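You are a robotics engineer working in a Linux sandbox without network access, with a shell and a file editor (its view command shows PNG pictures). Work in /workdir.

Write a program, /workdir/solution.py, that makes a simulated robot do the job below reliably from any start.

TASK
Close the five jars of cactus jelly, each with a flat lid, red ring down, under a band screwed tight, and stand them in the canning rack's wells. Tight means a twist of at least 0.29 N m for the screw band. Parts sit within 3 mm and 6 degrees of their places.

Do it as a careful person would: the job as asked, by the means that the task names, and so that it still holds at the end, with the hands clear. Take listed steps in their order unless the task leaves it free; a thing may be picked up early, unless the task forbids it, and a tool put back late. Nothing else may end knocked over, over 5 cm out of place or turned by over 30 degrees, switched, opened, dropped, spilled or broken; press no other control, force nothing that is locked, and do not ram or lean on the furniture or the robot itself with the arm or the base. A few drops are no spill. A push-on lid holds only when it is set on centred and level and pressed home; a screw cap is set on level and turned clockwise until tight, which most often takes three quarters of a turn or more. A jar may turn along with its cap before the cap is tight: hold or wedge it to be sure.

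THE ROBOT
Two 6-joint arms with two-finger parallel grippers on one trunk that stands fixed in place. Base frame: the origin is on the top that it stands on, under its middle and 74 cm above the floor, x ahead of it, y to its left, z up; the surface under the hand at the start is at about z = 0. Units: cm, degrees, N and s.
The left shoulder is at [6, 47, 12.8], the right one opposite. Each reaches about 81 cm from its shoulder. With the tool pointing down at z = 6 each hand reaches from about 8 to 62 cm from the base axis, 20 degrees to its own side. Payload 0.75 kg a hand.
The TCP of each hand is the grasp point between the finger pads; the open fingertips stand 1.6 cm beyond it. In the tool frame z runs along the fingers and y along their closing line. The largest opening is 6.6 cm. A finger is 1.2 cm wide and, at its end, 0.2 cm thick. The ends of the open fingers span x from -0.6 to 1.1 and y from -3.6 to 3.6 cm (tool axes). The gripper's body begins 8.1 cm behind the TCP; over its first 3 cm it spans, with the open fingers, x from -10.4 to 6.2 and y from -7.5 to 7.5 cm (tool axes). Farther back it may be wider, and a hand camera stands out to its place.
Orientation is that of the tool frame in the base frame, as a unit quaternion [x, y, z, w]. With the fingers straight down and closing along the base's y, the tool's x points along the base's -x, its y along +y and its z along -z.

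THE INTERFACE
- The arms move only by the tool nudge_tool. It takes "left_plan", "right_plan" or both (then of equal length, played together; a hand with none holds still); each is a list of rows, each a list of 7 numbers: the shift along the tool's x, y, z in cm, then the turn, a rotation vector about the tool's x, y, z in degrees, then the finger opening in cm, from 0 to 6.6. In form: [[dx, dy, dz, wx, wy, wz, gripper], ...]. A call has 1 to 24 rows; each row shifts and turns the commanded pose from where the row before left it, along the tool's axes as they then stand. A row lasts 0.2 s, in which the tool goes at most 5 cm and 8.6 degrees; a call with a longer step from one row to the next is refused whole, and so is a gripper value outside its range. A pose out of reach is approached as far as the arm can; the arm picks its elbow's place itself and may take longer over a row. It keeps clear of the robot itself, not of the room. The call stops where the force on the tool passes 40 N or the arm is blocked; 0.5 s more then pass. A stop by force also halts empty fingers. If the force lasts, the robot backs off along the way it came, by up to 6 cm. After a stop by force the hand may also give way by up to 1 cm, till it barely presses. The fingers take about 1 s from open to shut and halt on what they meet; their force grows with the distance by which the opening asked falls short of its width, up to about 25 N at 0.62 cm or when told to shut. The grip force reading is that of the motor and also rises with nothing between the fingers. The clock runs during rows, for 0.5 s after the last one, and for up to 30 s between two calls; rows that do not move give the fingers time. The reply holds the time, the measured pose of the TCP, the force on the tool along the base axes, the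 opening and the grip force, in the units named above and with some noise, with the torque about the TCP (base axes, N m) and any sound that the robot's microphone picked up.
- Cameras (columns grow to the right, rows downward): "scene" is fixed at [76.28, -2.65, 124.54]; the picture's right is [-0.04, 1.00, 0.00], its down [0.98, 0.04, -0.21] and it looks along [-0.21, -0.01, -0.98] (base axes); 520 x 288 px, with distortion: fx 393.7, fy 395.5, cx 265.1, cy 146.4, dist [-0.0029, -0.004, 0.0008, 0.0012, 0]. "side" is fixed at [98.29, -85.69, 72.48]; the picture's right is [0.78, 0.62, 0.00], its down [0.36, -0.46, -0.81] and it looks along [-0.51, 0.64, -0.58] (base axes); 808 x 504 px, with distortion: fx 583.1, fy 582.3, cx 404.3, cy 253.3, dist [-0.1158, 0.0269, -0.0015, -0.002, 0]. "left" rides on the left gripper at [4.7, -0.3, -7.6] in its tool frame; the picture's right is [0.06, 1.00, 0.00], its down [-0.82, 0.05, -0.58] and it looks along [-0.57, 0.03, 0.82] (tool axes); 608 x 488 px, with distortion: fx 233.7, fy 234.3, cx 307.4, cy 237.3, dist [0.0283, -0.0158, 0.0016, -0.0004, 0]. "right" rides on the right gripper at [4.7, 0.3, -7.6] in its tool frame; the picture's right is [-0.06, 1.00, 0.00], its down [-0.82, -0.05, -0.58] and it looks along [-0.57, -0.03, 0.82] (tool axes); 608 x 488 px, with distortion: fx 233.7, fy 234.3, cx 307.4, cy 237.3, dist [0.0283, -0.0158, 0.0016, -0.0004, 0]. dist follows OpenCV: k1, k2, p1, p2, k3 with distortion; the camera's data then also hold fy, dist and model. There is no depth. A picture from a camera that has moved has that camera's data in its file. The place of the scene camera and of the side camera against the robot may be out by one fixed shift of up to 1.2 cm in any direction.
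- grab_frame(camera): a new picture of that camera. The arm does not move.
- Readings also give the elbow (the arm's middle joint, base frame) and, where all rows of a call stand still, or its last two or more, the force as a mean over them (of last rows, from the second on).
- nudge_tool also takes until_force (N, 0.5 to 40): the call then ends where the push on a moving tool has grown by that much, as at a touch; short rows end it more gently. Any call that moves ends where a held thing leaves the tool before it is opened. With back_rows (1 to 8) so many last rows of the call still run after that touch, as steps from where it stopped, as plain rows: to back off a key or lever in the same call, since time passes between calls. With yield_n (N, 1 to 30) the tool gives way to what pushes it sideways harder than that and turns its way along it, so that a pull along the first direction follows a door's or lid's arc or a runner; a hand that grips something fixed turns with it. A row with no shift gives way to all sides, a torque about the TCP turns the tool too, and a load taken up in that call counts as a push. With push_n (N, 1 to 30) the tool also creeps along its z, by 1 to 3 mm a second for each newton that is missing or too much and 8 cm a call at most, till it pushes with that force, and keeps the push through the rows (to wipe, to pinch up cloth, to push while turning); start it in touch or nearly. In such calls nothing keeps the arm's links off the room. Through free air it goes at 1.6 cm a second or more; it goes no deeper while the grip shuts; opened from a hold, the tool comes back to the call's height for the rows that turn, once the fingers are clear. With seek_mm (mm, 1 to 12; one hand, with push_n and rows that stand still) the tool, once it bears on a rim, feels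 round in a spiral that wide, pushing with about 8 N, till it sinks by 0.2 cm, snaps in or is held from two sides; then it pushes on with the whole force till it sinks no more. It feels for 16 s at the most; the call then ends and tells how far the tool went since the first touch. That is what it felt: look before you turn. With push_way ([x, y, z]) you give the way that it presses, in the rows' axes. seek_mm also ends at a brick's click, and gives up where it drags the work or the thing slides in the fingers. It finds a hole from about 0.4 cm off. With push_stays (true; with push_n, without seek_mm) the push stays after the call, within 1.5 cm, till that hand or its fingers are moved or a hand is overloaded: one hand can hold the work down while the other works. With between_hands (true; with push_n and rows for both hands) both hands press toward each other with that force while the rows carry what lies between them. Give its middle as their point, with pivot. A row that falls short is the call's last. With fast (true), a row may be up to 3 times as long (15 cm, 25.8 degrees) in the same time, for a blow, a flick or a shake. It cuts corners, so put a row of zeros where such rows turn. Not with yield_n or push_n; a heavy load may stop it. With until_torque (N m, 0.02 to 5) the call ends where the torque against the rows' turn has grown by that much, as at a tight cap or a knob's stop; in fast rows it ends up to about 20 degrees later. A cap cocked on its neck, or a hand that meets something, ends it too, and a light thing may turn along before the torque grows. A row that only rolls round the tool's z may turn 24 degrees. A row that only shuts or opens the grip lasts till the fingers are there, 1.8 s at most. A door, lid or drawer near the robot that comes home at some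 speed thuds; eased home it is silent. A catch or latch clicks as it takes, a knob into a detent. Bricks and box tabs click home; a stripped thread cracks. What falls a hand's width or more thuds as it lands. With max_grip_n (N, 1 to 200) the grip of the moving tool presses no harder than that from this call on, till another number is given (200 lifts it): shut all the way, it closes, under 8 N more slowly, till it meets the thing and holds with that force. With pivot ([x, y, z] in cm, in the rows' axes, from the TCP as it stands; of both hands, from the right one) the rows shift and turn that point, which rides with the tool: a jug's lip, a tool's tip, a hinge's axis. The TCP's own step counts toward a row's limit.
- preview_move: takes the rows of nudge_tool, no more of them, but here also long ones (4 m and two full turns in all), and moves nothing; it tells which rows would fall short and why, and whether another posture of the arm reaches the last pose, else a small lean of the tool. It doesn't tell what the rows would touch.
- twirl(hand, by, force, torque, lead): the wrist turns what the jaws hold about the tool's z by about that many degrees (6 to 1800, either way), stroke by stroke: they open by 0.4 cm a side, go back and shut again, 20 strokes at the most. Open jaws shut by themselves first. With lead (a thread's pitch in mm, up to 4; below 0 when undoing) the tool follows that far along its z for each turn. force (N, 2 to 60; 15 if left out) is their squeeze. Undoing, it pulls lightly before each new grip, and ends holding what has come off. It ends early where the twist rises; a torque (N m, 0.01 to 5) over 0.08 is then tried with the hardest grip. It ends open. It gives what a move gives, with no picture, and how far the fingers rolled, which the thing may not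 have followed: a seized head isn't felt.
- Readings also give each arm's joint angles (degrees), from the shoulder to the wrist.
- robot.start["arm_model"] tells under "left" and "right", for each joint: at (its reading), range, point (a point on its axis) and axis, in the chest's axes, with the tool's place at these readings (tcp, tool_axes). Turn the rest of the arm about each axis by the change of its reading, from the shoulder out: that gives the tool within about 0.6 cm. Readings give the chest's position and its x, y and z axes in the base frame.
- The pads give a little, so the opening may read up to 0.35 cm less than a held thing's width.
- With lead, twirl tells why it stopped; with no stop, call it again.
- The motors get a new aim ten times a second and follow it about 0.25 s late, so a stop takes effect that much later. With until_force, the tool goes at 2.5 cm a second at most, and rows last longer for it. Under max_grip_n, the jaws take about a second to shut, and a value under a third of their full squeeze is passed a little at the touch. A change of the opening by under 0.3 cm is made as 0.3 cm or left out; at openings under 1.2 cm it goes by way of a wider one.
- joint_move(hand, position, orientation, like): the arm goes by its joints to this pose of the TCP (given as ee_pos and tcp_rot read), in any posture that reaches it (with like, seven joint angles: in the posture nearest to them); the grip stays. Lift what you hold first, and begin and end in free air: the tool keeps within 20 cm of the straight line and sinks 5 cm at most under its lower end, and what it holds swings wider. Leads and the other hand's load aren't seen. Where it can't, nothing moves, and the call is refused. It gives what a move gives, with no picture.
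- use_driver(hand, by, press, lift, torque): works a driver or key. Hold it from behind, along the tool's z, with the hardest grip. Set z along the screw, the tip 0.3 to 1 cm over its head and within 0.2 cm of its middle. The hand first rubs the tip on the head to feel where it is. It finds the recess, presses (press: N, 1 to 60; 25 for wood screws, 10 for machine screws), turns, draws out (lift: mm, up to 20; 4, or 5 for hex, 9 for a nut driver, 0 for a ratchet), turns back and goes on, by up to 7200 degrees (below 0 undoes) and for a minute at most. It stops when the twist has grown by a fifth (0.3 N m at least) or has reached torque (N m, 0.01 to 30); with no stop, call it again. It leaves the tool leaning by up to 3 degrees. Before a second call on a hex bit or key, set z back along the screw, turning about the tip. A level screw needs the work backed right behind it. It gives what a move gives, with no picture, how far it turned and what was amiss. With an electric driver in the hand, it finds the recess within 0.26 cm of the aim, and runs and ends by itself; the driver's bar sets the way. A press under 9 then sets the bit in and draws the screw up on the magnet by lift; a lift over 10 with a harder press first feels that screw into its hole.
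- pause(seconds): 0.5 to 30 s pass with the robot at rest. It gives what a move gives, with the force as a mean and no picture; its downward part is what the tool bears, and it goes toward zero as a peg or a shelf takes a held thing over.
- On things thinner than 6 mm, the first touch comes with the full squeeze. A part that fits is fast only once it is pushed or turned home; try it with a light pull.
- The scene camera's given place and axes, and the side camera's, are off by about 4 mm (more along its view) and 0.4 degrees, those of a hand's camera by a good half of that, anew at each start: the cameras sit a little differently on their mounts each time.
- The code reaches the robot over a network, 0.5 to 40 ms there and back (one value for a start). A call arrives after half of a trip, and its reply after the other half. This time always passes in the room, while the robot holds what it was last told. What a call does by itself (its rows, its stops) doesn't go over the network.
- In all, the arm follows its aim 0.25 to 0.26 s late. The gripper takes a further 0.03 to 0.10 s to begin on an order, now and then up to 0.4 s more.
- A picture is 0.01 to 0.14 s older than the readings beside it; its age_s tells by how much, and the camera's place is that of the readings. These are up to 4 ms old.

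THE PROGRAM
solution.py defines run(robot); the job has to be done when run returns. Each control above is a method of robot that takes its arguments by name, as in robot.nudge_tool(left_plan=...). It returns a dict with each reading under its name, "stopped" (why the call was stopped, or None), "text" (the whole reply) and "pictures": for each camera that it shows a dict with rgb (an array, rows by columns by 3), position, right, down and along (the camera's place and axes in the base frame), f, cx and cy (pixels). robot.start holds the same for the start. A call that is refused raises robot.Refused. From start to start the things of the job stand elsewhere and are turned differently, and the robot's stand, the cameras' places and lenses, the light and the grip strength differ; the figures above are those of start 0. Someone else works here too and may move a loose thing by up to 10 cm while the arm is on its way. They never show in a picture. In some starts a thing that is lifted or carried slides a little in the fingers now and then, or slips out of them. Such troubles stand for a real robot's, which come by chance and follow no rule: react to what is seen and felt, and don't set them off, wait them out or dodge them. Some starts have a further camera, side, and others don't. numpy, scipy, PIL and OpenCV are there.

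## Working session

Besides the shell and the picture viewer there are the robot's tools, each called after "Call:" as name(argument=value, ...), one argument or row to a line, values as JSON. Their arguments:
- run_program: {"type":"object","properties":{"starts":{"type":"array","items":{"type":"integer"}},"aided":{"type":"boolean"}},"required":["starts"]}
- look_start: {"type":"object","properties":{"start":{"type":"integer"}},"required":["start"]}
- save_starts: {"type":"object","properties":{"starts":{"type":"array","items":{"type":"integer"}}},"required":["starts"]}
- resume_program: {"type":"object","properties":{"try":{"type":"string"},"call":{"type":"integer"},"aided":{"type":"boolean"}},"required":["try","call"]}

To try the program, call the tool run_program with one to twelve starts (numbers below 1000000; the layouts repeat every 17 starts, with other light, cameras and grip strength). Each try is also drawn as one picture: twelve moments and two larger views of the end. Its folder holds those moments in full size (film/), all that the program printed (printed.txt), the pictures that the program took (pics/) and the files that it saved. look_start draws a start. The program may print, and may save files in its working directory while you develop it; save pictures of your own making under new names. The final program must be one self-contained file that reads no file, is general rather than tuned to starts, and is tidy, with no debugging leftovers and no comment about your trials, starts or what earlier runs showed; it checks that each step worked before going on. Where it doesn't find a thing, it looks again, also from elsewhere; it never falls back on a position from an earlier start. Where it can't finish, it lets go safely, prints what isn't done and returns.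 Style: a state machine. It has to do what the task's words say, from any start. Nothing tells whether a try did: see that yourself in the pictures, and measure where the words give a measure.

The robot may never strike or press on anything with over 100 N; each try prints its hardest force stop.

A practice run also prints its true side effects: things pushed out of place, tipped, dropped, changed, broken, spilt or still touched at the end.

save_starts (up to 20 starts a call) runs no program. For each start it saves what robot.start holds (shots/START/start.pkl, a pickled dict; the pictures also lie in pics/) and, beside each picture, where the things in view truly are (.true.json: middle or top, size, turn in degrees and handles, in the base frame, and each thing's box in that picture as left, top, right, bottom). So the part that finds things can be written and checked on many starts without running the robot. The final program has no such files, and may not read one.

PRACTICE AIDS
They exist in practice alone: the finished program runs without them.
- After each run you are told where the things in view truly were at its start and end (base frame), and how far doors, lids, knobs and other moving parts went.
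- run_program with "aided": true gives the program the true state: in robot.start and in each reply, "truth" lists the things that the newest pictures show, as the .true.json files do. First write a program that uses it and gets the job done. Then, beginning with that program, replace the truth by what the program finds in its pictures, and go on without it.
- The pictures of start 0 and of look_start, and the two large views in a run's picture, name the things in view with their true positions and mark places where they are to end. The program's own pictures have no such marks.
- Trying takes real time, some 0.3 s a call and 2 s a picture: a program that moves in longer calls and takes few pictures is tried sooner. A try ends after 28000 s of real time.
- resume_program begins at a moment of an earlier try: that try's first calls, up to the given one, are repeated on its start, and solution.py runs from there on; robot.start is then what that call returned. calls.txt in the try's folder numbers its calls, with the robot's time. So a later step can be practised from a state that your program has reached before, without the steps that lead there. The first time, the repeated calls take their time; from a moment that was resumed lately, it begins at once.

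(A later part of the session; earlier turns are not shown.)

```bash
cd /workdir && sed -n 830,1204p src/f_job.py; cat src/d_find.py
```

```text
                grip.stops = [grip.offset - (home + off) * inward + up * UP for off, up in ((out, 3), (out, 0), (0, 0), (1, 0), (1, 4))]
                yield grip

        arm, jar, inward = self.left, self.work, unit(at_height(self.work.centre - lid.centre, 0))
        arm.fingers(0.0)
        grip = self.best_grip(arm, [lid], pushes, [jar])[1]
        above, *push = lid.centre + grip.stops
        arm.travel(PAD, above, grip.r, exact=0.1)
        for at, step, exact in zip(push, (0.6, 0.15, 0.4, 0.8), (0.08, 0.1, None, None)):
            arm.put(PAD, at, step=step, exact=exact)
            log("nudge", arm.pose[0] + arm.pose[1] @ PAD - at, arm.read("contact_force"))  # DEV
        self.setbacks += 1
        return self.inspect_station

    def over_jar(self, kind):
        """Brings the held part over the jar, and measures both; the jar shows a top of this kind."""
        arm, top = self.left, self.work.centre
        r = self.carrying_attitude(arm, top)
        ahead = 1.5 if kind == "lid" else 5.0 - 0.115 * angle_between(r[:, 2], -UP)
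        arm.travel(arm.held.centre, top + 4.2 * UP + ahead * cross(r[:, 1], UP), r, exact=0.2)
        expected = top + (kind == "lid") * LID_RISE * UP
        found = locate(self.check_hold(arm), kind, expected, UP, 1.0, 0.4, 2.0)
        log("under it", found.centre - top, "q %.2f %.2f" % (found.quality, found.shown))  # DEV
        if found.quality < 0.42 or found.shown < 0.12 or abs(found.centre[2] - expected[2]) > 0.35:
            raise Trouble("the jar is not where it was")
        self.work.centre = at_height(found.centre, top[2])

    def lower_on_jar(self, height, above, beside=0.0):
        """Levels the held part a little above the jar, and lowers it till its top is this much higher than the rim."""
        arm, top = self.left, self.work.centre + beside + height * UP
        arm.put(arm.held.centre, top + (above + 0.5) * UP, levelled(arm.aim[1], arm.held), step=0.8)
        arm.put(arm.held.centre, top + above * UP, step=0.25, exact=0.05)
        log("above", arm.carried.centre - top - above * UP)  # DEV
        arm.put(arm.held.centre, top, step=0.3, learn=False)
        log("lowered", arm.carried.centre - top, arm.read("contact_force"))  # DEV

    def set_lid(self):
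        arm = self.left
        self.over_jar("jar")
        self.lower_on_jar(LID_RISE + 0.1, 1.4)
        self.leave(arm)
        return self.inspect_station

    def take_band(self, band=None, then=None):
        def grips(band):
            return band_grips(arm.facing(band.centre) + self.change, band.normal)

        arm = self.left
        band, grip = self.choose("band", band, grips)
        arm.travel(PAD, band.centre + 4.5 * UP + 0.5 * grip.ahead, grip.r)
        band = self.recheck(band)
        arm.opening = 2.6
        grip = self.best_grip(arm, [band], grips, self.under(band))[1]
        arm.travel(PAD, band.centre + grip.offset + 2 * band.normal, grip.r, (band, *self.under(band)), exact=0.12)
        arm.put(PAD, band.centre + grip.offset, step=0.6, exact=0.08)
        if not 0.4 < arm.fingers(0.0) < 1.3:
            log("w", arm.width)  # DEV
            raise Trouble("the fingers have missed the band's wall")
        self.room.forget(band)
        arm.hold(band)
        arm.shift(3 * UP, step=1.0)
        self.check_hold(arm)
        return then or (self.inspect_station if self.under(band) else self.set_band)

    def set_band(self):
        """A band fits the lid closely. Where its wall comes to rest on the lid, it is lifted and tried a little to one side."""
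        arm = self.left
        for beside in (0 * UP, 0 * UP, *0.13 * spokes(UP, 3)):
            self.over_jar("lid")
            self.lower_on_jar(BAND_RISE, 0.8, beside)
            self.check_hold(arm)
            log("set", beside, arm.carried.centre - self.work.centre, "%.1f" % arm.carried.lean, arm.read("contact_force"))  # DEV
            if arm.carried.foot[2] + 3.45 * np.sin(arm.carried.lean * RADIAN) < self.work.centre[2] + LID_RISE - 0.22:
                self.leave(arm)
                return self.inspect_station
            arm.shift(1.6 * UP, step=0.5, learn=False)
        raise Trouble("the band catches on the lid")

    def tighten(self, band):
        """One stroke of the wrist. Where the fingertips have slid on a band that is down, they take a firmer hold."""
        jar = self.work
        if jar.strokes >= MOST_STROKES:
            jar.tight, self.slack_bands = True, self.slack_bands + 1
            return self.inspect_closed_jar
        down = jar.strokes > 0 and band.centre[2] - jar.centre[2] < 0.65
        jar.wedged = down and not jar.wedged and (len(jar.twists) > 2 or jar.strokes > 3)
        stroke = (WedgedStroke if jar.wedged else Stroke)(self.left, band, jar, self.feel)
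        stroke.press()
        stroke.turn(15 if down else 30)
        stroke.lift()
        log("twists" + " wedged" * jar.wedged, np.array(jar.twists), self.feel.free_twist, self.feel.offset)  # DEV
        jar.tight = twist_of(jar.twists) > TIGHT + 0.03
        if jar.tight:
            print(f"Band {len(self.stowed) + 1} has taken a twist of {twist_of(jar.twists):.2f} N m.")
        return self.inspect_station

    # ------------------------------------------------------------ standing it in the rack

    def take_closed_jar(self, well, arm, pitch):
        self.tried.append((well, arm, pitch))
        self.make_way_for(arm).open()
        self.check_rack(arm, well)
        jar = self.work.closed
        grip = self.best_grip(arm, [jar], lambda jar: root_grips(arm.facing(jar.centre), pitch), (self.work, self.room.rack))[1]
        self.lift_closed_jar(arm, grip, pitch)
        return partial(self.stow, arm, well, pitch)

    def right_closed_jar(self):
        """A closed jar that leans is taken along its own axis, from whichever side has room, and stood up."""
        jar, stops = self.work.closed, ((0.0, 0.0), (0.0, 5.0), (-6.0, 10.0))
        ways = [(arm, grip, pitch) for arm, pitch, yaw in itertools.product(self.arms, (44, 32, 54), range(0, 360, 72))
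                for grip in root_grips(yaw, pitch, jar.normal, stops)]
        rooms = [min(self.room_for(arm, jar, grip, [self.work]), BERTH) - 0.3 * self.tried.count((arm, pitch)) for arm, grip, pitch in ways]
        arm, grip, pitch = ways[int(np.argmax(rooms))]
        log("askew", arm.hand, pitch, grip.r[:, 2], max(rooms))  # DEV
        if max(rooms) < -0.4:
            raise Trouble("the closed jar leans where no hand has room to take it")
        self.tried.append((arm, pitch))
        self.make_way_for(arm).open()
        self.lift_closed_jar(arm, grip, pitch)
        return partial(self.bring_jar, arm)

    def lift_closed_jar(self, arm, grip, pitch):
        jar = self.work.closed
        up, clear = jar.normal, max(jar.normal @ grip.r @ (ROOT - PAD), 0.0)
        for back, rise, reach, spare in ((6.0, 5.0, 2.0, []), (0.07 * (pitch - 30), max(2.5, 0.15 * pitch - 6.8), 0.8, [self.work])):
            arm.travel(ROOT, jar.centre - back * grip.ahead + (clear + rise) * up, grip.r, spare, exact=0.15)
            band = locate(arm.look(), "band", jar.centre, up, reach, 0.4 * reach, 2.0)
            log("closed", band.centre - jar.centre, "q %.2f %.2f" % (band.quality, band.shown))  # DEV
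            if not seen_well(band):
                raise Trouble("the closed jar is not where it was")
            jar.centre = band.centre
        arm.put(ROOT, jar.centre + (clear + 0.3) * up, step=0.7, exact=0.06)
        arm.put(ROOT, jar.centre + 0.3 * up, step=0.35, exact=0.1)
        arm.put(ROOT, jar.centre + grip.offset, step=0.3)
        log("at", arm.pose[0] + arm.pose[1] @ ROOT - jar.centre - grip.offset, arm.read("contact_force"))  # DEV
        if not 5.9 < arm.fingers(5.0) < 6.5:
            log("w", arm.width)  # DEV
            raise Trouble("the fingers have missed the closed jar")
        self.room.forget(self.work)
        arm.hold(jar, JAR_WEIGHT)
        arm.held.centre -= EY * arm.held.centre[1]
        arm.shift(4.2 * unit(up + UP), step=0.6)

    def check_rack(self, arm, well):
        """Measures the rack from where the hand will come to this well; if it has been moved, finds it again."""
        room, free = self.room, [k for k in range(WELLS) if k not in self.stowed]
        for distance, pitch, yaw in ((19, 35, 0), (22, 40, 15), (16, 45, -15)):
            shot = arm.view(wells_of(room.rack)[well], distance, pitch, yaw=yaw + self.change)
            for jar in (self.work, *self.stowed.values()):
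                shot.hide_ahead(jar.outline(), 3)
            wells = wells_in(shot, room.rack, free)
            if well in wells or len(wells) > 2:
                break
        else:
            self.move_rack(find_rack(arm.view(at_height(room.rack.origin, WELL_HEIGHT), 30, 20), room.rack, 11.0))
            raise Trouble("the well is not where it was")
        before = wells_of(room.rack)[well]  # DEV
        self.move_rack(rack_through({k: ring.centre for k, ring in wells.items()},
                                    [ring.quality * (2 if k == well else 1) for k, ring in wells.items()], room.rack))
        log("well", well, wells_of(room.rack)[well], "moved", wells_of(room.rack)[well] - before, well in wells and wells[well].centre - wells_of(room.rack)[well], {k: round(float(w.quality), 2) for k, w in wells.items()})  # DEV

    def move_rack(self, rack):
        self.room.rack = rack
        for well, jar in self.stowed.items():
            jar.centre = self.jar_in(well).centre

    def stow(self, arm, well, pitch):
        """The jar hides its ring from the camera, so the hand feels whether it goes in, and tries beside if not."""
        ring, foot = wells_of(self.room.rack)[well], arm.held.foot
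        with arm.unladen():
            grip = self.best_grip(arm, [self.jar_in(well)], lambda jar: root_grips(arm.facing(ring), pitch), [self.room.rack])[1]
        arm.travel(foot, ring + 3.2 * UP, levelled(grip.r, arm.held), exact=0.25)
        for ahead, aside in ((0.1, 0), (0.6, 0), (-0.35, 0), (0.1, 0.55), (0.1, -0.55), (1.1, 0)):
            beside = ahead * grip.ahead + aside * cross(UP, grip.ahead)
            arm.put(foot, ring + beside + 0.8 * UP, step=0.5, exact=0.07)
            arm.put(foot, ring + beside - 1.5 * UP, step=0.3, learn=False)
            if -0.7 < arm.carried.foot[2] - ring[2] < -0.3:
                arm.shift(-0.7 * UP, step=0.3, learn=False)
            log("probe", beside, "foot", arm.carried.foot - ring, "F", arm.read("contact_force"), arm.width)  # DEV
            if arm.carried.foot[2] < ring[2] - 0.7:
                break
            if arm.carried.foot[2] > ring[2] + 0.5:
                raise Trouble("something is in the way above the ring")
            arm.put(foot, ring + beside + 0.8 * UP, step=0.5, learn=False)
        else:
            raise Trouble("the jar does not go into its ring")
        spot = at_height(ring + beside + np.clip(arm.carried.foot - ring - beside, -0.2, 0.2), RACK_FLOOR)
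        arm.put(foot, spot - 0.2 * UP, step=0.3, learn=False)
        log("down", arm.carried.foot - spot, "F", arm.read("contact_force"))  # DEV
        self.leave(arm, spot)
        return self.inspect_closed_jar

    def inspect_closed_jar(self):
        """Sees where the closed jar stands. Once it is in its well, looks over the station for the next."""
        band = self.top_of_work(self.busy)[0]
        self.work.normal = band.normal if band.lean > 6 else UP
        self.work.centre = band.centre - (CLOSED_HEIGHT - JAR_HEIGHT) * self.work.normal
        if band.lean > 6:
            self.setbacks += 1
            return self.right_closed_jar if self.setbacks <= MOST_SETBACKS else self.finish
        stands_in = next((well for well in range(WELLS) if apart(band.centre, self.jar_in(well).centre) < 1.0
                          and abs(band.centre[2] - self.jar_in(well).centre[2]) < 0.5), None)
        well, arm, pitch = self.plan(self.work.closed, stands_in)[0][1:]
        if well != stands_in:
            return partial(self.take_closed_jar, well, arm, pitch)
        self.stowed[well] = self.room.learn(self.jar_in(well))
        self.work, self.tried, self.setbacks = None, [], 0
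        if len(self.stowed) < WELLS:
            self.notice(self.busy.view(self.station, 26, 20), ("lid", "band"))
        return self.next_step

    # ------------------------------------------------------------ troubles, and the end

    def recover(self, trouble):
        print("Trouble:", trouble)
        self.troubles, self.setbacks = self.troubles + 1, self.setbacks + 1
        if HALT: return None  # DEV
        if self.troubles > MOST_TROUBLES + 3 or self.setbacks > MOST_SETBACKS + 3:
            for arm in self.arms:
                arm.release()
            return self.report
        return self.regroup

    def regroup(self):
        """Gets the hands clear, finds out what they still hold, and picks the job up from there."""
        for arm in self.arms:
            if arm.held and not arm.gripping:
                if arm.held.kind not in ("lid", "band") and self.work:
                    self.place_work(arm.carried.middle, lost=True)
                arm.held, arm.load = None, 0.0
            arm.withdraw()
        given_up = self.troubles > MOST_TROUBLES or self.setbacks > MOST_SETBACKS
        for arm in self.arms:
            if arm.held and arm.held.kind not in ("lid", "band"):
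                self.work = self.work or Work(arm.carried.centre)
                arm.load = JAR_WEIGHT
                return partial(self.bring_jar, arm, self.setbacks > 2)
        if self.left.held and (given_up or self.setbacks > 3):
            return self.put_aside
        if given_up:
            return self.finish
        if self.station is None:
            return self.survey
        return self.next_step if self.work and (self.work.lost or self.work.tight) else self.take_stock

    def take_stock(self):
        if self.work:
            self.work.top = self.top_of_work(self.make_way_for(self.left))[0].kind
        for arm in self.arms:
            self.search(arm)
        return self.next_step

    def finish(self):
        if self.left.held:
            self.put_aside()
        for arm in (self.busy, *self.arms):
            arm.park()
        return self.report

    def report(self):
        undone = WELLS - len(self.stowed)
        print(f"Not done: {undone} of the jars do not stand closed in the rack." if undone else "All jars stand closed in the rack.")
        if self.slack_bands:
            print(f"Not done: {self.slack_bands} of the bands did not reach the twist that counts as tight.")


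class Feel:
    """What turning loose bands has shown: the twist that friction takes, and how far a band's axis is from where it is seen."""

    def __init__(self):
        self.twists, self.offset = [], np.zeros(3)

    @property
    def free_twist(self):
        return np.median(self.twists or 0.15)

    def find_axis(self, misses):
        """Fingertips that stand off a band's middle are carried round its axis. The misses are given by the roll."""
        circle = np.c_[np.ones(len(misses)), np.exp(-1j * RADIAN * np.array(list(misses)))]
        axis = np.linalg.lstsq(circle, np.array(list(misses.values())) @ [1, 1j, 0], rcond=None)[0][0]
        self.offset = np.clip(self.offset + [axis.real, axis.imag, 0], -0.3, 0.3)


class Stroke:
    """Turns a band by friction: the open fingertips press on its flange while the wrist rolls."""

    POINT, OPENING, DEPTH = np.array([0.2, 0.0, TIP_Z]), 6.25, 0.0
    FIRST, LAST, LIGHT, FIRM = -162.0, 160.0, 18.0, 28.0

    def __init__(self, arm, band, jar, feel):
        self.arm, self.jar, self.feel, self.centre, self.yaw = arm, jar, feel, band.centre, arm.facing(band.centre)
        self.roll, self.force, self.lopsided = self.FIRST, 0.0, 0.0
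        self.shift, self.tilt, self.miss = np.zeros((3, 3))

    @property
    def going(self):
        """Whether the fingertips are still in their place and the band can do with more."""
        return self.roll < self.LAST and size(self.miss[:2]) < 0.65 and twist_of(self.jar.twists) < TIGHT + 0.08

    def command(self, roll, force):
        arm, r = self.arm, to_matrix(self.tilt) @ attitude(self.yaw, 0.0, roll)
        near = arm.q + np.eye(6)[5] * (self.roll - roll) * np.sign(arm.model.axes[5, 2])
        q = arm.model.solve(self.centre + self.shift - r @ self.POINT, r, near, self.POINT)[0]
        return q + arm.lead(q, np.array([0, 1, 1, 0, 0, 0]) * min(force / 4, 1), force)

    def step(self, by, force):
        """Rolls on, then trims the pose by what is felt. Gives the twist against the roll."""
        arm, count = self.arm, max(2, int(abs(by) / 8) + 1)
        commands = [self.command(self.roll + by * k / count, self.force + (force - self.force) * k / count) for k in range(1, count + 1)]
        arm.send(commands + commands[-1:] * 3)
        self.roll, self.force = self.roll + by, force
        (p, r), torque = arm.pose, arm.read("ft_torque")
        self.miss, self.lopsided = p + r @ self.POINT - self.centre, torque @ r[:, 0]
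        self.tilt += 0.3 * r[:, 0] * self.lopsided
        self.shift = np.r_[self.shift[:2] - 0.3 * self.miss[:2], self.miss[2]]
        log("  roll %4d %2d" % (self.roll, force), "e", self.miss, "F", arm.read("contact_force"), "T", torque @ r, "w %.2f" % arm.width, angles(self))  # DEV
        return -float(torque @ r[:, 2])

    def press(self):
        arm, r = self.arm, attitude(self.yaw, 0.0, self.FIRST)
        arm.travel(self.POINT, self.centre + 3 * UP, r, exact=0.15)
        band = locate(arm.look(), "band", self.centre, UP, 1.0, 0.5, 3.0)
        log("band", band.centre - self.centre, band.quality)  # DEV
        if not seen_well(band):
            raise Trouble("the band is not where it was")
        self.centre = band.centre + self.feel.offset
        arm.fingers(self.OPENING)
        arm.put(self.POINT, self.centre + 0.6 * UP, step=0.8, exact=0.06)
        arm.put(self.POINT, self.centre - self.DEPTH * UP, step=0.2, learn=False)
        self.jar.strokes += 1
        self.step(0, 8.0)
        self.step(0, self.LIGHT)

    def lift(self):
        self.step(0, 0.0)
        self.arm.put(self.POINT, self.centre + 3 * UP, attitude(self.yaw, 0.0, self.roll), step=1.0)

    def turn(self, stride):
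        """Where the band is stiff, the hand goes on in short steps and presses harder."""
        twists, feel, first = self.jar.twists, self.feel, self.jar.strokes == 1
        misses, firm_steps, most = {}, 2 * bool(twists), len(twists) + 10
        while self.going and len(twists) < most:
            twist = self.step(min(10 if firm_steps else stride, self.LAST - self.roll), self.FIRM if firm_steps else self.LIGHT)
            firm_steps = max(firm_steps - 1, 0)
            if first and self.roll < self.FIRST + 130:
                feel.twists.append(twist)
            elif twist > feel.free_twist + 0.12:
                twists.append(twist - feel.free_twist)
                firm_steps = 2
            if not twists:
                misses[self.roll] = self.miss
        if first and len(misses) > 4:
            feel.find_axis(misses)


class WedgedStroke(Stroke):
    """The fingertips press on the lid, inside the flange, and are spread against the flange's edge."""

    POINT, OPENING, DEPTH = PAD, 4.6, 0.2

    def turn(self, stride):
        for count in range(10):
            self.step(3, self.FIRM)
            if count and abs(self.lopsided) < 0.35:
                self.arm.fingers(6.0)
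                while self.going and self.roll < self.FIRST + 100 and self.arm.width < 5.3:
                    self.jar.twists.append(self.step(6, self.FIRM) - self.feel.free_twist)
                self.arm.fingers(self.OPENING)
                break


def run(robot):
    job = Job(robot)
    job.run(job.survey)


# ---------------------------------------------------------------- finding the parts

USUAL_TOP = {"lid": 2.58, "band": 2.65, "jar": 10.6}


def kind_by_colour(shot, centre, normal=UP):
    red, _, grey = colour_shares(shot, centre, normal, [0.6, 1.4, 2.1])
    _, gold_rim, grey_rim = colour_shares(shot, centre, normal, [3.0, 3.2, 3.4])
    if gold_rim > 0.35:
        return "band"
    if red > 0.12:
        return "jar"
    return "lid" if min(grey, grey_rim) > 0.5 else None


def parts_in(shot, kinds, height, rough=False):
    """The parts of these kinds that a picture shows with their tops near a height. Rough, while its tilt is unknown."""
    found = []
    for centre, score in zip(*round_things(shot, height, 36)):
        kind, distance = kind_by_colour(shot, centre), size(centre - shot.origin)
        if score > 0.45 and kind in kinds:
            part = locate(shot, kind, centre, UP, 1.0, 0.1 * distance if rough else 1.6, 8.0)
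            part = part if rough or distance > 30 else locate_tilted(shot, part)
            if part.quality > (0.48 if kind == "jar" else 0.35) and part.shown > 0.4:
                found.append(part)
    return found


def mouth_shows(shot, jar):
    """A jar's mouth has a pale rim or a golden band, while the wood shows through its foot."""
    out, closed = spokes(jar.normal, 36), jar.kind == "lying closed jar"
    back, radius = (0.85, 3.55) if closed else (0.27, 3.2)
    r, g, b = shot.colours((jar.centre - back * jar.normal + radius * out)[out @ unit(shot.origin - jar.centre) > 0.4]).T
    return np.median(1 - b / (1.6 * g + 6) if closed else b / (r + 15)) if len(r) > 2 else 0.7


def locate_lying(shot, jar, floor, reach):
    """Fits a jar near a guess. One that lies flat is kept on the floor; one that is propped up may be seen by its top."""
    kind, flat = jar.kind, not jar.normal[2]
    face_on = not flat and unit(shot.origin - jar.centre) @ jar.normal > 0.7
    edges, (radius, height) = {"lying jar": "jar", "lying closed jar": "band"}[kind] if face_on else kind, BULK[kind]
    for reach, deep, lean in ((reach, 0.6, 10.0), (0.5, 0.1, 3.0), (0.0, 0.1, 3.0)):
        jar = locate(shot, edges, jar.centre, jar.normal, reach, deep if flat else deep + 0.4 * reach, lean if flat else 1.5 * lean)
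        jar.kind = kind
        if flat:
            middle, jar.normal = on_plane(shot, jar.middle, floor + radius), heading(bearing(jar.normal))
            jar.centre = middle + height / 2 * jar.normal
    return jar


def jelly_patches(shot, reach):
    points, pixels = ground_plan(shot, BULK["jar"][0], reach, 2)
    jelly = cv2.GaussianBlur(np.float32(jelly_share(shot.pick(shot.image, pixels)) > 0.8) * shot.shows(pixels), (0, 0), 6)
    return points[(jelly == cv2.dilate(jelly, np.ones((13, 13)))) & (jelly > 0.2)]


def fallen_jar_at(shot, kind, patch, floor, slants):
    """A patch of jelly is tried as a jar that is turned every way. The slants are given with the heights of its middle."""
    def fit(middle, normal, reach):
        return locate_lying(shot, Part(kind, middle + BULK[kind][1] / 2 * normal, normal), floor, reach)

    fits = [fit(on_plane(shot, patch, height), unit(heading(yaw) + rise * UP), 3.5) for rise, height in slants for yaw in range(0, 360, 20)]
    jar = max(fits, key=lambda fit: fit.quality * fit.shown)
    ways = [jar] if jar.normal[2] > 0.3 else [jar, fit(jar.middle, -jar.normal, 0.6)]
    return max(ways, key=lambda way: mouth_shows(shot, way) + 0.3 * way.quality)


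def lying_jars_in(shot, kind, floor):
    """The jars that lie flat, or propped up on something. floor gives the height under a point."""
    found = []
    for patch in jelly_patches(shot, 26):
        jar = fallen_jar_at(shot, kind, patch, floor(patch), [(0.0, BULK["jar"][0])])
        if jar.quality < 0.5:
            propped = fallen_jar_at(shot, kind, patch, floor(patch), [(0.05, 7.0), (0.5, 5.2), (1.2, 5.6)])
            rests = -1.2 < propped.outline()[:, 2].min() < WELL_HEIGHT + 1.0 and propped.middle[2] > floor(patch) + 4.0
            if rests and propped.lean > 8 and propped.quality > max(jar.quality + 0.08, 0.48) and propped.shown > 0.7:
                jar = propped
        found.append(jar)
    return [jar for jar in found if jar.quality > 0.43 and jar.shown > 0.55]


def on_plane(shot, point, height):
    """Where the line of sight through a point meets a level plane."""
    way = point - shot.origin
    return shot.origin + way * (height - shot.origin[2]) / way[2]


def adjust(arm, shots, kinds):
    """Calibrates an arm by pictures of the parts as they lie."""
    places = {}
    for rough in (True, False):
        arm.model.sightings = []
        for shot in shots:
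            arm.place(shot)
            for part in parts_in(shot, kinds, USUAL_TOP[kinds[0]], rough):
                at = on_plane(shot, part.centre, USUAL_TOP[part.kind])
                near = [key for key in places if key[0] == part.kind and apart(places[key], at) < 4.5]
                if part.shown > 0.6 and size(at - shot.origin) < (33 if rough else 38):
                    arm.note(shot, near[0] if near else (part.kind, at.tobytes()), [np.nan, np.nan, at[2]], part)
            if rough and arm.model.sightings:
                places = arm.model.calibrate()
    if len(arm.model.sightings) < 6:
        raise Trouble(f"the {arm.hand} camera sees too few parts to be calibrated")
    arm.model.calibrate()
```

```bash
cd /workdir && cat src/a_base.py src/e_room.py src/z_dev.py; cat dv.sh
```

```text
import copy
import itertools
from contextlib import contextmanager, suppress
from functools import cache, partial

import cv2
import numpy as np
from scipy.optimize import least_squares
from scipy.spatial.transform import Rotation

RADIAN = np.pi / 180
UP = np.array([0.0, 0.0, 1.0])
EX, EY = np.array([1.0, 0.0, 0.0]), np.array([0.0, 1.0, 0.0])


# ---------------------------------------------------------------- geometry

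def unit(v):
    return v / np.maximum(np.linalg.norm(v, axis=-1, keepdims=True), 1e-9)


def size(v):
    return float(np.linalg.norm(v))


def cross(a, b):
    return a[..., [1, 2, 0]] * b[..., [2, 0, 1]] - a[..., [2, 0, 1]] * b[..., [1, 2, 0]]


def turn(axis, degrees):
    x, y, z = axis
    skew = np.array([[0, -z, y], [z, 0, -x], [-y, x, 0]], float)
    a = np.radians(degrees)
    return np.eye(3) + np.sin(a) * skew + (1 - np.cos(a)) * skew @ skew


def to_matrix(vector):
    return turn(unit(np.asarray(vector, float)), size(vector))


def to_vector(matrix):
    return Rotation.from_matrix(matrix).as_rotvec(degrees=True)


def angle_between(a, b):
    return float(np.degrees(np.arctan2(size(cross(a, b)), np.dot(a, b))))


def swing(a, b):
    """The shortest rotation that takes direction a to direction b."""
    return turn(unit(cross(a, b)), angle_between(a, b))


def heading(degrees):
    return turn(UP, degrees)[:, 0]


def bearing(v):
    return float(np.degrees(np.arctan2(v[1], v[0])))


def wrap(degrees):
    return (degrees + 180.0) % 360.0 - 180.0


def at_height(p, z):
    return np.array([p[0], p[1], z], float)


def apart(a, b):
    """Distance seen from above."""
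    return size(np.asarray(a)[:2] - np.asarray(b)[:2])


def attitude(yaw, pitch=0.0, roll=0.0):
    """Tool axes: fingers down, swung toward the heading yaw by pitch, rolled about themselves."""
    return turn(UP, yaw) @ turn(EY, 180.0 - pitch) @ turn(UP, roll)


def spokes(normal, count):
    a = unit(cross(normal, EY if abs(normal[1]) < 0.9 else EX))
    t = np.linspace(0, 2 * np.pi, count, endpoint=False)[:, None]
    return np.cos(t) * a + np.sin(t) * cross(normal, a)


def box(xs, ys, zs, step=2.5):
    """Points that fill a box."""
    return np.array(list(itertools.product(*(np.linspace(a, b, int(np.ceil(abs(b - a) / step)) + 1) for a, b in (xs, ys, zs)))))


class Trouble(Exception):
    """A step did not work as it should."""


class NoWay(Trouble):
    """A move was not begun, since something stands in its way."""


# ---------------------------------------------------------------- the fixtures

CARD_SIZE, CARD_LEAN = (30.4, 42.0), 28.0
MAT_SIZE, MAT_TOP = (32.8, 40.2), 1.0
BOARD_SIZE = (33.0, 27.6)
RACK_RADIUS, RACK_FLOOR = 12.3, 0.8
WELLS, WELL_CIRCLE, WELL_HEIGHT = 5, 8.33, 3.65


class Spot:
    """Where a fixture stands and how it is turned."""

    def __init__(self, x, y, yaw=0.0, quality=0.0):
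        self.origin, self.yaw, self.axes, self.quality = np.array([x, y, 0.0]), yaw, turn(UP, yaw), quality

    def world(self, points):
        return np.asarray(points, float) @ self.axes.T + self.origin

    def local(self, points):
        return (np.asarray(points, float) - self.origin) @ self.axes

    def inside(self, point, extent):
        """How far a point lies inside the fixture's edge."""
        return float(np.min(np.array(extent) / 2 - np.abs(self.local(point)[:2])))


def frame_outline(length, width):
    """Points round a rectangle and the outward way at each."""
    run = np.linspace(-0.46, 0.46, 16)[:, None]
    sides = [(sign * a * depth / 2 + run * b * breadth, sign * a + 0 * run)
             for a, b, depth, breadth in ((EX, EY, length, width), (EY, EX, width, length)) for sign in (1, -1)]
    return np.vstack([side[0] for side in sides]), np.vstack([side[1] for side in sides])


def outline(name):
    if name == "rack":
        return RACK_RADIUS * spokes(UP, 48) + RACK_FLOOR * UP, spokes(UP, 48)
    if name == "card":
        points, outward = frame_outline(*CARD_SIZE)
        lean, low = turn(EY, 90 - CARD_LEAN), points[:, 0] > -0.15 * CARD_SIZE[0]
        return (points[low] - CARD_SIZE[0] / 2 * EX) @ lean.T, outward[low] @ lean.T
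    points, outward = frame_outline(*(MAT_SIZE if name == "mat" else BOARD_SIZE))
    return points + MAT_TOP * UP, outward


def fit_outline(shot, name, middle, spans):
    """Finds a pale fixture on the wooden top, by the step in colour round it; spans are x, y and turn."""
    points, outward = outline(name)
    r, g, b = np.moveaxis(cv2.GaussianBlur(shot.image, (0, 0), 0.8), 2, 0)
    warmth = np.where((r + g + b > 130) & (shot.clear > 0), (r - b + 2 * (r - g)) / (r + g + b + 30), np.nan)
    best, spans = np.array(middle, float), np.array(spans, float)
    for step in (1.2, 0.4, 0.15):
        steps = np.array([step, step, 2.5 * step])
        xs, ys, yaws = (at + gap * np.arange(-(span // gap), span // gap + 1) for at, span, gap in zip(best, spans, steps))
        places, found = np.array(list(itertools.product(xs, ys, [0.0])))[:, None], []
        for yaw in yaws:
            inner, outer = (shot.pick(warmth, shot.project(places + (points + side * (0.3 + step / 2) * outward) @ turn(UP, yaw).T))
                            for side in (-1, 1))
            score = np.mean(np.tanh(np.nan_to_num(outer - inner) / 0.05), 1)
            found.append((score.max(), *places[score.argmax(), 0, :2], yaw))
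        quality, *best = max(found)
        spans = np.minimum(spans, 1.5 * steps)
    return Spot(*best, quality)


def wells_of(rack):
    return [rack.world(WELL_CIRCLE * heading(72.0 * k) + WELL_HEIGHT * UP) for k in range(WELLS)]


def find_rack(shot, guess, span):
    """The rack's place by its plate, and its turn by its rings; of the five like turns, the nearest to the guess."""
    x, y = fit_outline(shot, "rack", (*guess.origin[:2], 0.0), (span, span, 0.0)).origin[:2]
    shifts = np.array(list(itertools.product(range(-6, 7, 2), repeat=2)))

    def rings_show(rack):
        drawn = [edge_pixels(shot, edge, well, UP, 40)[1:3] for well in wells_of(rack) for edge in EDGES["well"]]
        pixels, outward = np.concatenate(drawn, axis=1)
        strength = np.maximum(shot.edge_strength(pixels[:, None] + shifts, outward, GREY, 0, 1.4), 0)
        return np.sum(shot.shows(pixels[:, None] + shifts) * strength / (strength + 4), 0).max()

    return max((Spot(x, y, guess.yaw + yaw) for yaw in np.arange(-36, 36, 1.5)), key=rings_show)


def wells_in(shot, rack, numbers=range(WELLS)):
    """The rings that a picture shows well, by their numbers."""
    seen = {k: locate(shot, "well", wells_of(rack)[k], UP, 0.8, 0.5, 1.0) for k in numbers}
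    return {k: well for k, well in seen.items() if well.quality > 0.38 and well.shown > 0.5}


def rack_through(centres, weights, guess):
    """The rack whose wells lie nearest to these centres; a single well leaves its turn as guessed."""
    numbers = list(centres)
    given = np.array([centres[k][:2] for k in numbers])

    def misfit(x):
        gaps = (np.array(wells_of(Spot(*x)))[numbers, :2] - given) * np.array(weights)[:, None]
        return np.r_[gaps.ravel(), 0.02 * (x[2] - guess.yaw)]

    return Spot(*least_squares(misfit, [*guess.origin[:2], guess.yaw], loss="soft_l1", f_scale=0.06).x)


class Room:
    """The fixtures and the loose parts as they were last seen."""

    def __init__(self):
        self.parts = []
        self.card = self.mat = self.board = self.rack = self.scene_pose = None

    def fit(self, scene, feet):
        """Finds the fixtures. The plates under the arms' feet tell where the scene camera truly is."""
        self.card = fit_outline(scene, "card", (28, -5, 0), (14, 16, 24))
        masked = scene.copy()
        self.hide_card(masked)
        errors = [camera_error(masked, *plate_edges(feet), (7, 7, 5, 3, 2, 1.5), most_roll) for most_roll in (0.0, 1.0)]
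        shift, roll, _ = max(errors, key=lambda error: error[2])
        log("scene", shift, roll, _)  # DEV
        scene.origin, scene.axes = self.scene_pose = scene.origin + shift, scene.axes @ turn(scene.axes[2], roll).T
        self.card = fit_outline(scene, "card", (*self.card.origin[:2], self.card.yaw), (2.5, 2.5, 3))
        self.mat = fit_outline(scene, "mat", (52, 28, 0), (14, 14, 15))
        self.board = fit_outline(scene, "board", (52, -40, 0), (14, 14, 15))
        self.rack = self.rack_in(scene)

    def rack_in(self, scene):
        scene.origin, scene.axes = self.scene_pose
        return fit_outline(scene, "rack", (50, -5, 0), (20, 20, 0))

    def floor(self, point):
        """The height of the surface under a point."""
        if max(self.mat.inside(point, MAT_SIZE), self.board.inside(point, BOARD_SIZE)) > 0:
            return MAT_TOP
        return RACK_FLOOR if apart(point, self.rack.origin) < RACK_RADIUS else 0.0

    def card_distance(self, points):
        half = np.array([*CARD_SIZE, 1.0]) / 2
        return beyond(np.abs(self.card.local(points) @ turn(EY, 90 - CARD_LEAN) + half * [1, 0, 1]) - half).min()

    def distance(self, points, spare=()):
        """The least distance of these points from the card, the rack and the parts, but for the spared ones."""
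        card = self.card_distance(points)
        solids = [part for part in self.parts if part not in spare]
        if self.rack not in spare and points[:, 2].min() < WELL_HEIGHT + 3:
            solids += [Part("plate", self.rack.origin + RACK_FLOOR * UP), *(Part("well", well + 0.2 * UP) for well in wells_of(self.rack))]
        return float(min([card, 5 * card, *(solid.distance(points).min() for solid in solids)]))

    def hide_card(self, shot):
        """Its drawings of bands and jars are not to be taken for parts."""
        face = box((-CARD_SIZE[0], 0), np.array([-0.5, 0.5]) * CARD_SIZE[1], (0, 0))
        shot.hide_ahead(self.card.world(face @ turn(EY, 90 - CARD_LEAN).T), 2)

    def of_kind(self, *kinds):
        return [part for part in self.parts if part.kind in kinds]

    def at(self, part):
        """What is now known to be in a part's place."""
        return next((known for known in self.of_kind(part.kind) if apart(known.centre, part.centre) < 3.5), part)

    def forget(self, *parts):
        self.parts = [part for part in self.parts if part not in parts]

    def learn(self, part):
        """Takes note of a part, in place of whatever was known to be there."""
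        self.forget(*[known for known in self.parts if apart(known.middle, part.middle) < 3.5])
        self.parts.append(part)
        return part
import pickle, time, glob as _glob  # DEV
np.set_printoptions(precision=2, suppress=True, linewidth=200)  # DEV
RESUME, STOP, T0, LINK, SHOTS = None, None, time.time(), [None], []  # DEV
NAMES = {"lid": "flat lid", "band": "screw band", "jar": "jelly jar", "closed jar": "screw band", "lying jar": "jelly jar", "lying closed jar": "jelly jar"}  # DEV
def log(*a):  # DEV
    with open("log.txt", "a") as f: _print(LINK[0].count if LINK[0] else 0, *a, file=f)  # DEV
import builtins; _print = builtins.print  # DEV
def print(*a):  # DEV
    log(*a)  # DEV
    if not str(a[0]).startswith("  !"): _print(LINK[0].count if LINK[0] else 0, *a)  # DEV
def keep(arm, shot):  # DEV
    SHOTS.append((arm.link.count, arm.hand, shot.origin, shot.axes, shot.tool, shot.q, arm.width, shot.focal, shot.middle, shot.dist, arm.held and (arm.held.kind, arm.held.centre, arm.held.normal)))  # DEV
    pickle.dump(SHOTS, open("shots.pkl", "wb"))  # DEV
def nearest_true(link, name, at):  # DEV
    return min([t for t in link.truth or [] if t["name"] == name], key=lambda t: size(np.array(t["centre"]) - at), default=None)  # DEV
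def tell(job, tag, part, fresh=False):  # DEV
    text = ""  # DEV
    if fresh and job.link.truth: job.link.call("grab_frame", camera="scene")  # DEV
    mid = part.centre - part.normal * {"lid": 0.18, "band": 0.83, "jar": 4.8, "lying jar": 4.8, "lying closed jar": 5.22, "closed jar": 0.83}[part.kind]  # DEV
    t = nearest_true(job.link, NAMES[part.kind], mid)  # DEV
    if t: text = "| true %s d %s tilt %s" % (t["centre"], mid - t["centre"], t["tilt"])  # DEV
    log(tag, part.kind, part.centre, "lean %.1f q %.2f %.2f" % (part.lean, part.quality, part.shown), text)  # DEV
def angles(stroke):  # DEV
    link = stroke.arm.link  # DEV
    if not link.truth or not WATCH: return ""  # DEV
    link.call("grab_frame", camera="side" if "side" in WATCH else "scene")  # DEV
    j, b = nearest_true(link, "jelly jar", stroke.centre), nearest_true(link, "screw band", stroke.centre)  # DEV
    return "jar %s %s band %s %s" % (j["centre"], j["yaw"], b["centre"], b["yaw"])  # DEV
WATCH = ""  # DEV
def checkpoint(job, state):  # DEV
    LINK[0] = job.link  # DEV
    name = getattr(state, "func", state).__name__  # DEV
    log("==", name, "t %.0f real %.0f" % (job.link.reading["t"], time.time() - T0))  # DEV
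    robot, reading = job.link.robot, job.link.reading  # DEV
    plays = [a.__dict__.pop("play", None) for a in (job.left, job.right)]  # DEV
    job.link.robot, job.link.reading = None, {k: v for k, v in reading.items() if k != "pictures"}  # DEV
    known = [a.known for a in (job.left, job.right)]  # DEV
    job.left.known = job.right.known = (None, None)  # DEV
    pickle.dump((job, state), open("state_%d.pkl" % job.link.count, "wb"))  # DEV
    job.link.robot, job.link.reading = robot, reading  # DEV
    for a, play in zip((job.left, job.right), plays): a.__dict__.update({"play": play} if play else {})  # DEV
    if STOP and STOP(job, name): raise SystemExit  # DEV
def dev_run(robot):  # DEV
    if not RESUME: return run(robot)  # DEV
    job, state = pickle.load(open(sorted(_glob.glob("/workdir/runs/%s*/state_%d.pkl" % RESUME))[0], "rb"))  # DEV
    job.link.robot, job.link.truth = robot, robot.start.get("truth")  # DEV
    if not hasattr(job, "feel"): job.feel = Feel(); job.feel.twists = job.free_twists  # DEV
    if job.work and not hasattr(job.work, "twists"): job.work.twists, job.work.wedged = [], False  # DEV
    if EDIT: state = EDIT(job) or state  # DEV
    job.run(state)  # DEV
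EDIT, HALT, PROBES = None, False, None  # DEV
def trace(job, arm, kind):  # DEV
    inner = arm.play  # DEV
    def play(rows, **options):  # DEV
        inner(rows, **options)  # DEV
        F, (p, r) = arm.read("contact_force"), arm.pose  # DEV
        job.link.call("grab_frame", camera=arm.hand)  # DEV
        t = nearest_true(job.link, NAMES[kind], p)  # DEV
        log("   ~ corner", p + r @ HEEL, "F", F, "w", arm.width, arm.read("finger_force"), "rows", len(rows), t and (t["centre"], t["tilt"]), [u["centre"] for u in job.link.truth if "rack" in u["name"]])  # DEV
    arm.play = play  # DEV
#!/bin/bash
# dv.sh [resume-run call] [STOP] [extra code] : writes the development stub
cat > /workdir/solution.py <<EOT
import sys; sys.path.insert(0,'/workdir')
import lib
from lib import *
lib.RESUME=$([ -n "$1" ] && [ "$1" != - ] && echo "('$1',$2)" || echo None)
lib.STOP=${3:-None}
$(printf "%b" "$4")
def run(robot):
    try: lib.dev_run(robot)
    except SystemExit: pass
EOT
cd /workdir && python -c "import runpy; runpy.run_path(\"solution.py\"); print(\"stub ok\")"
```

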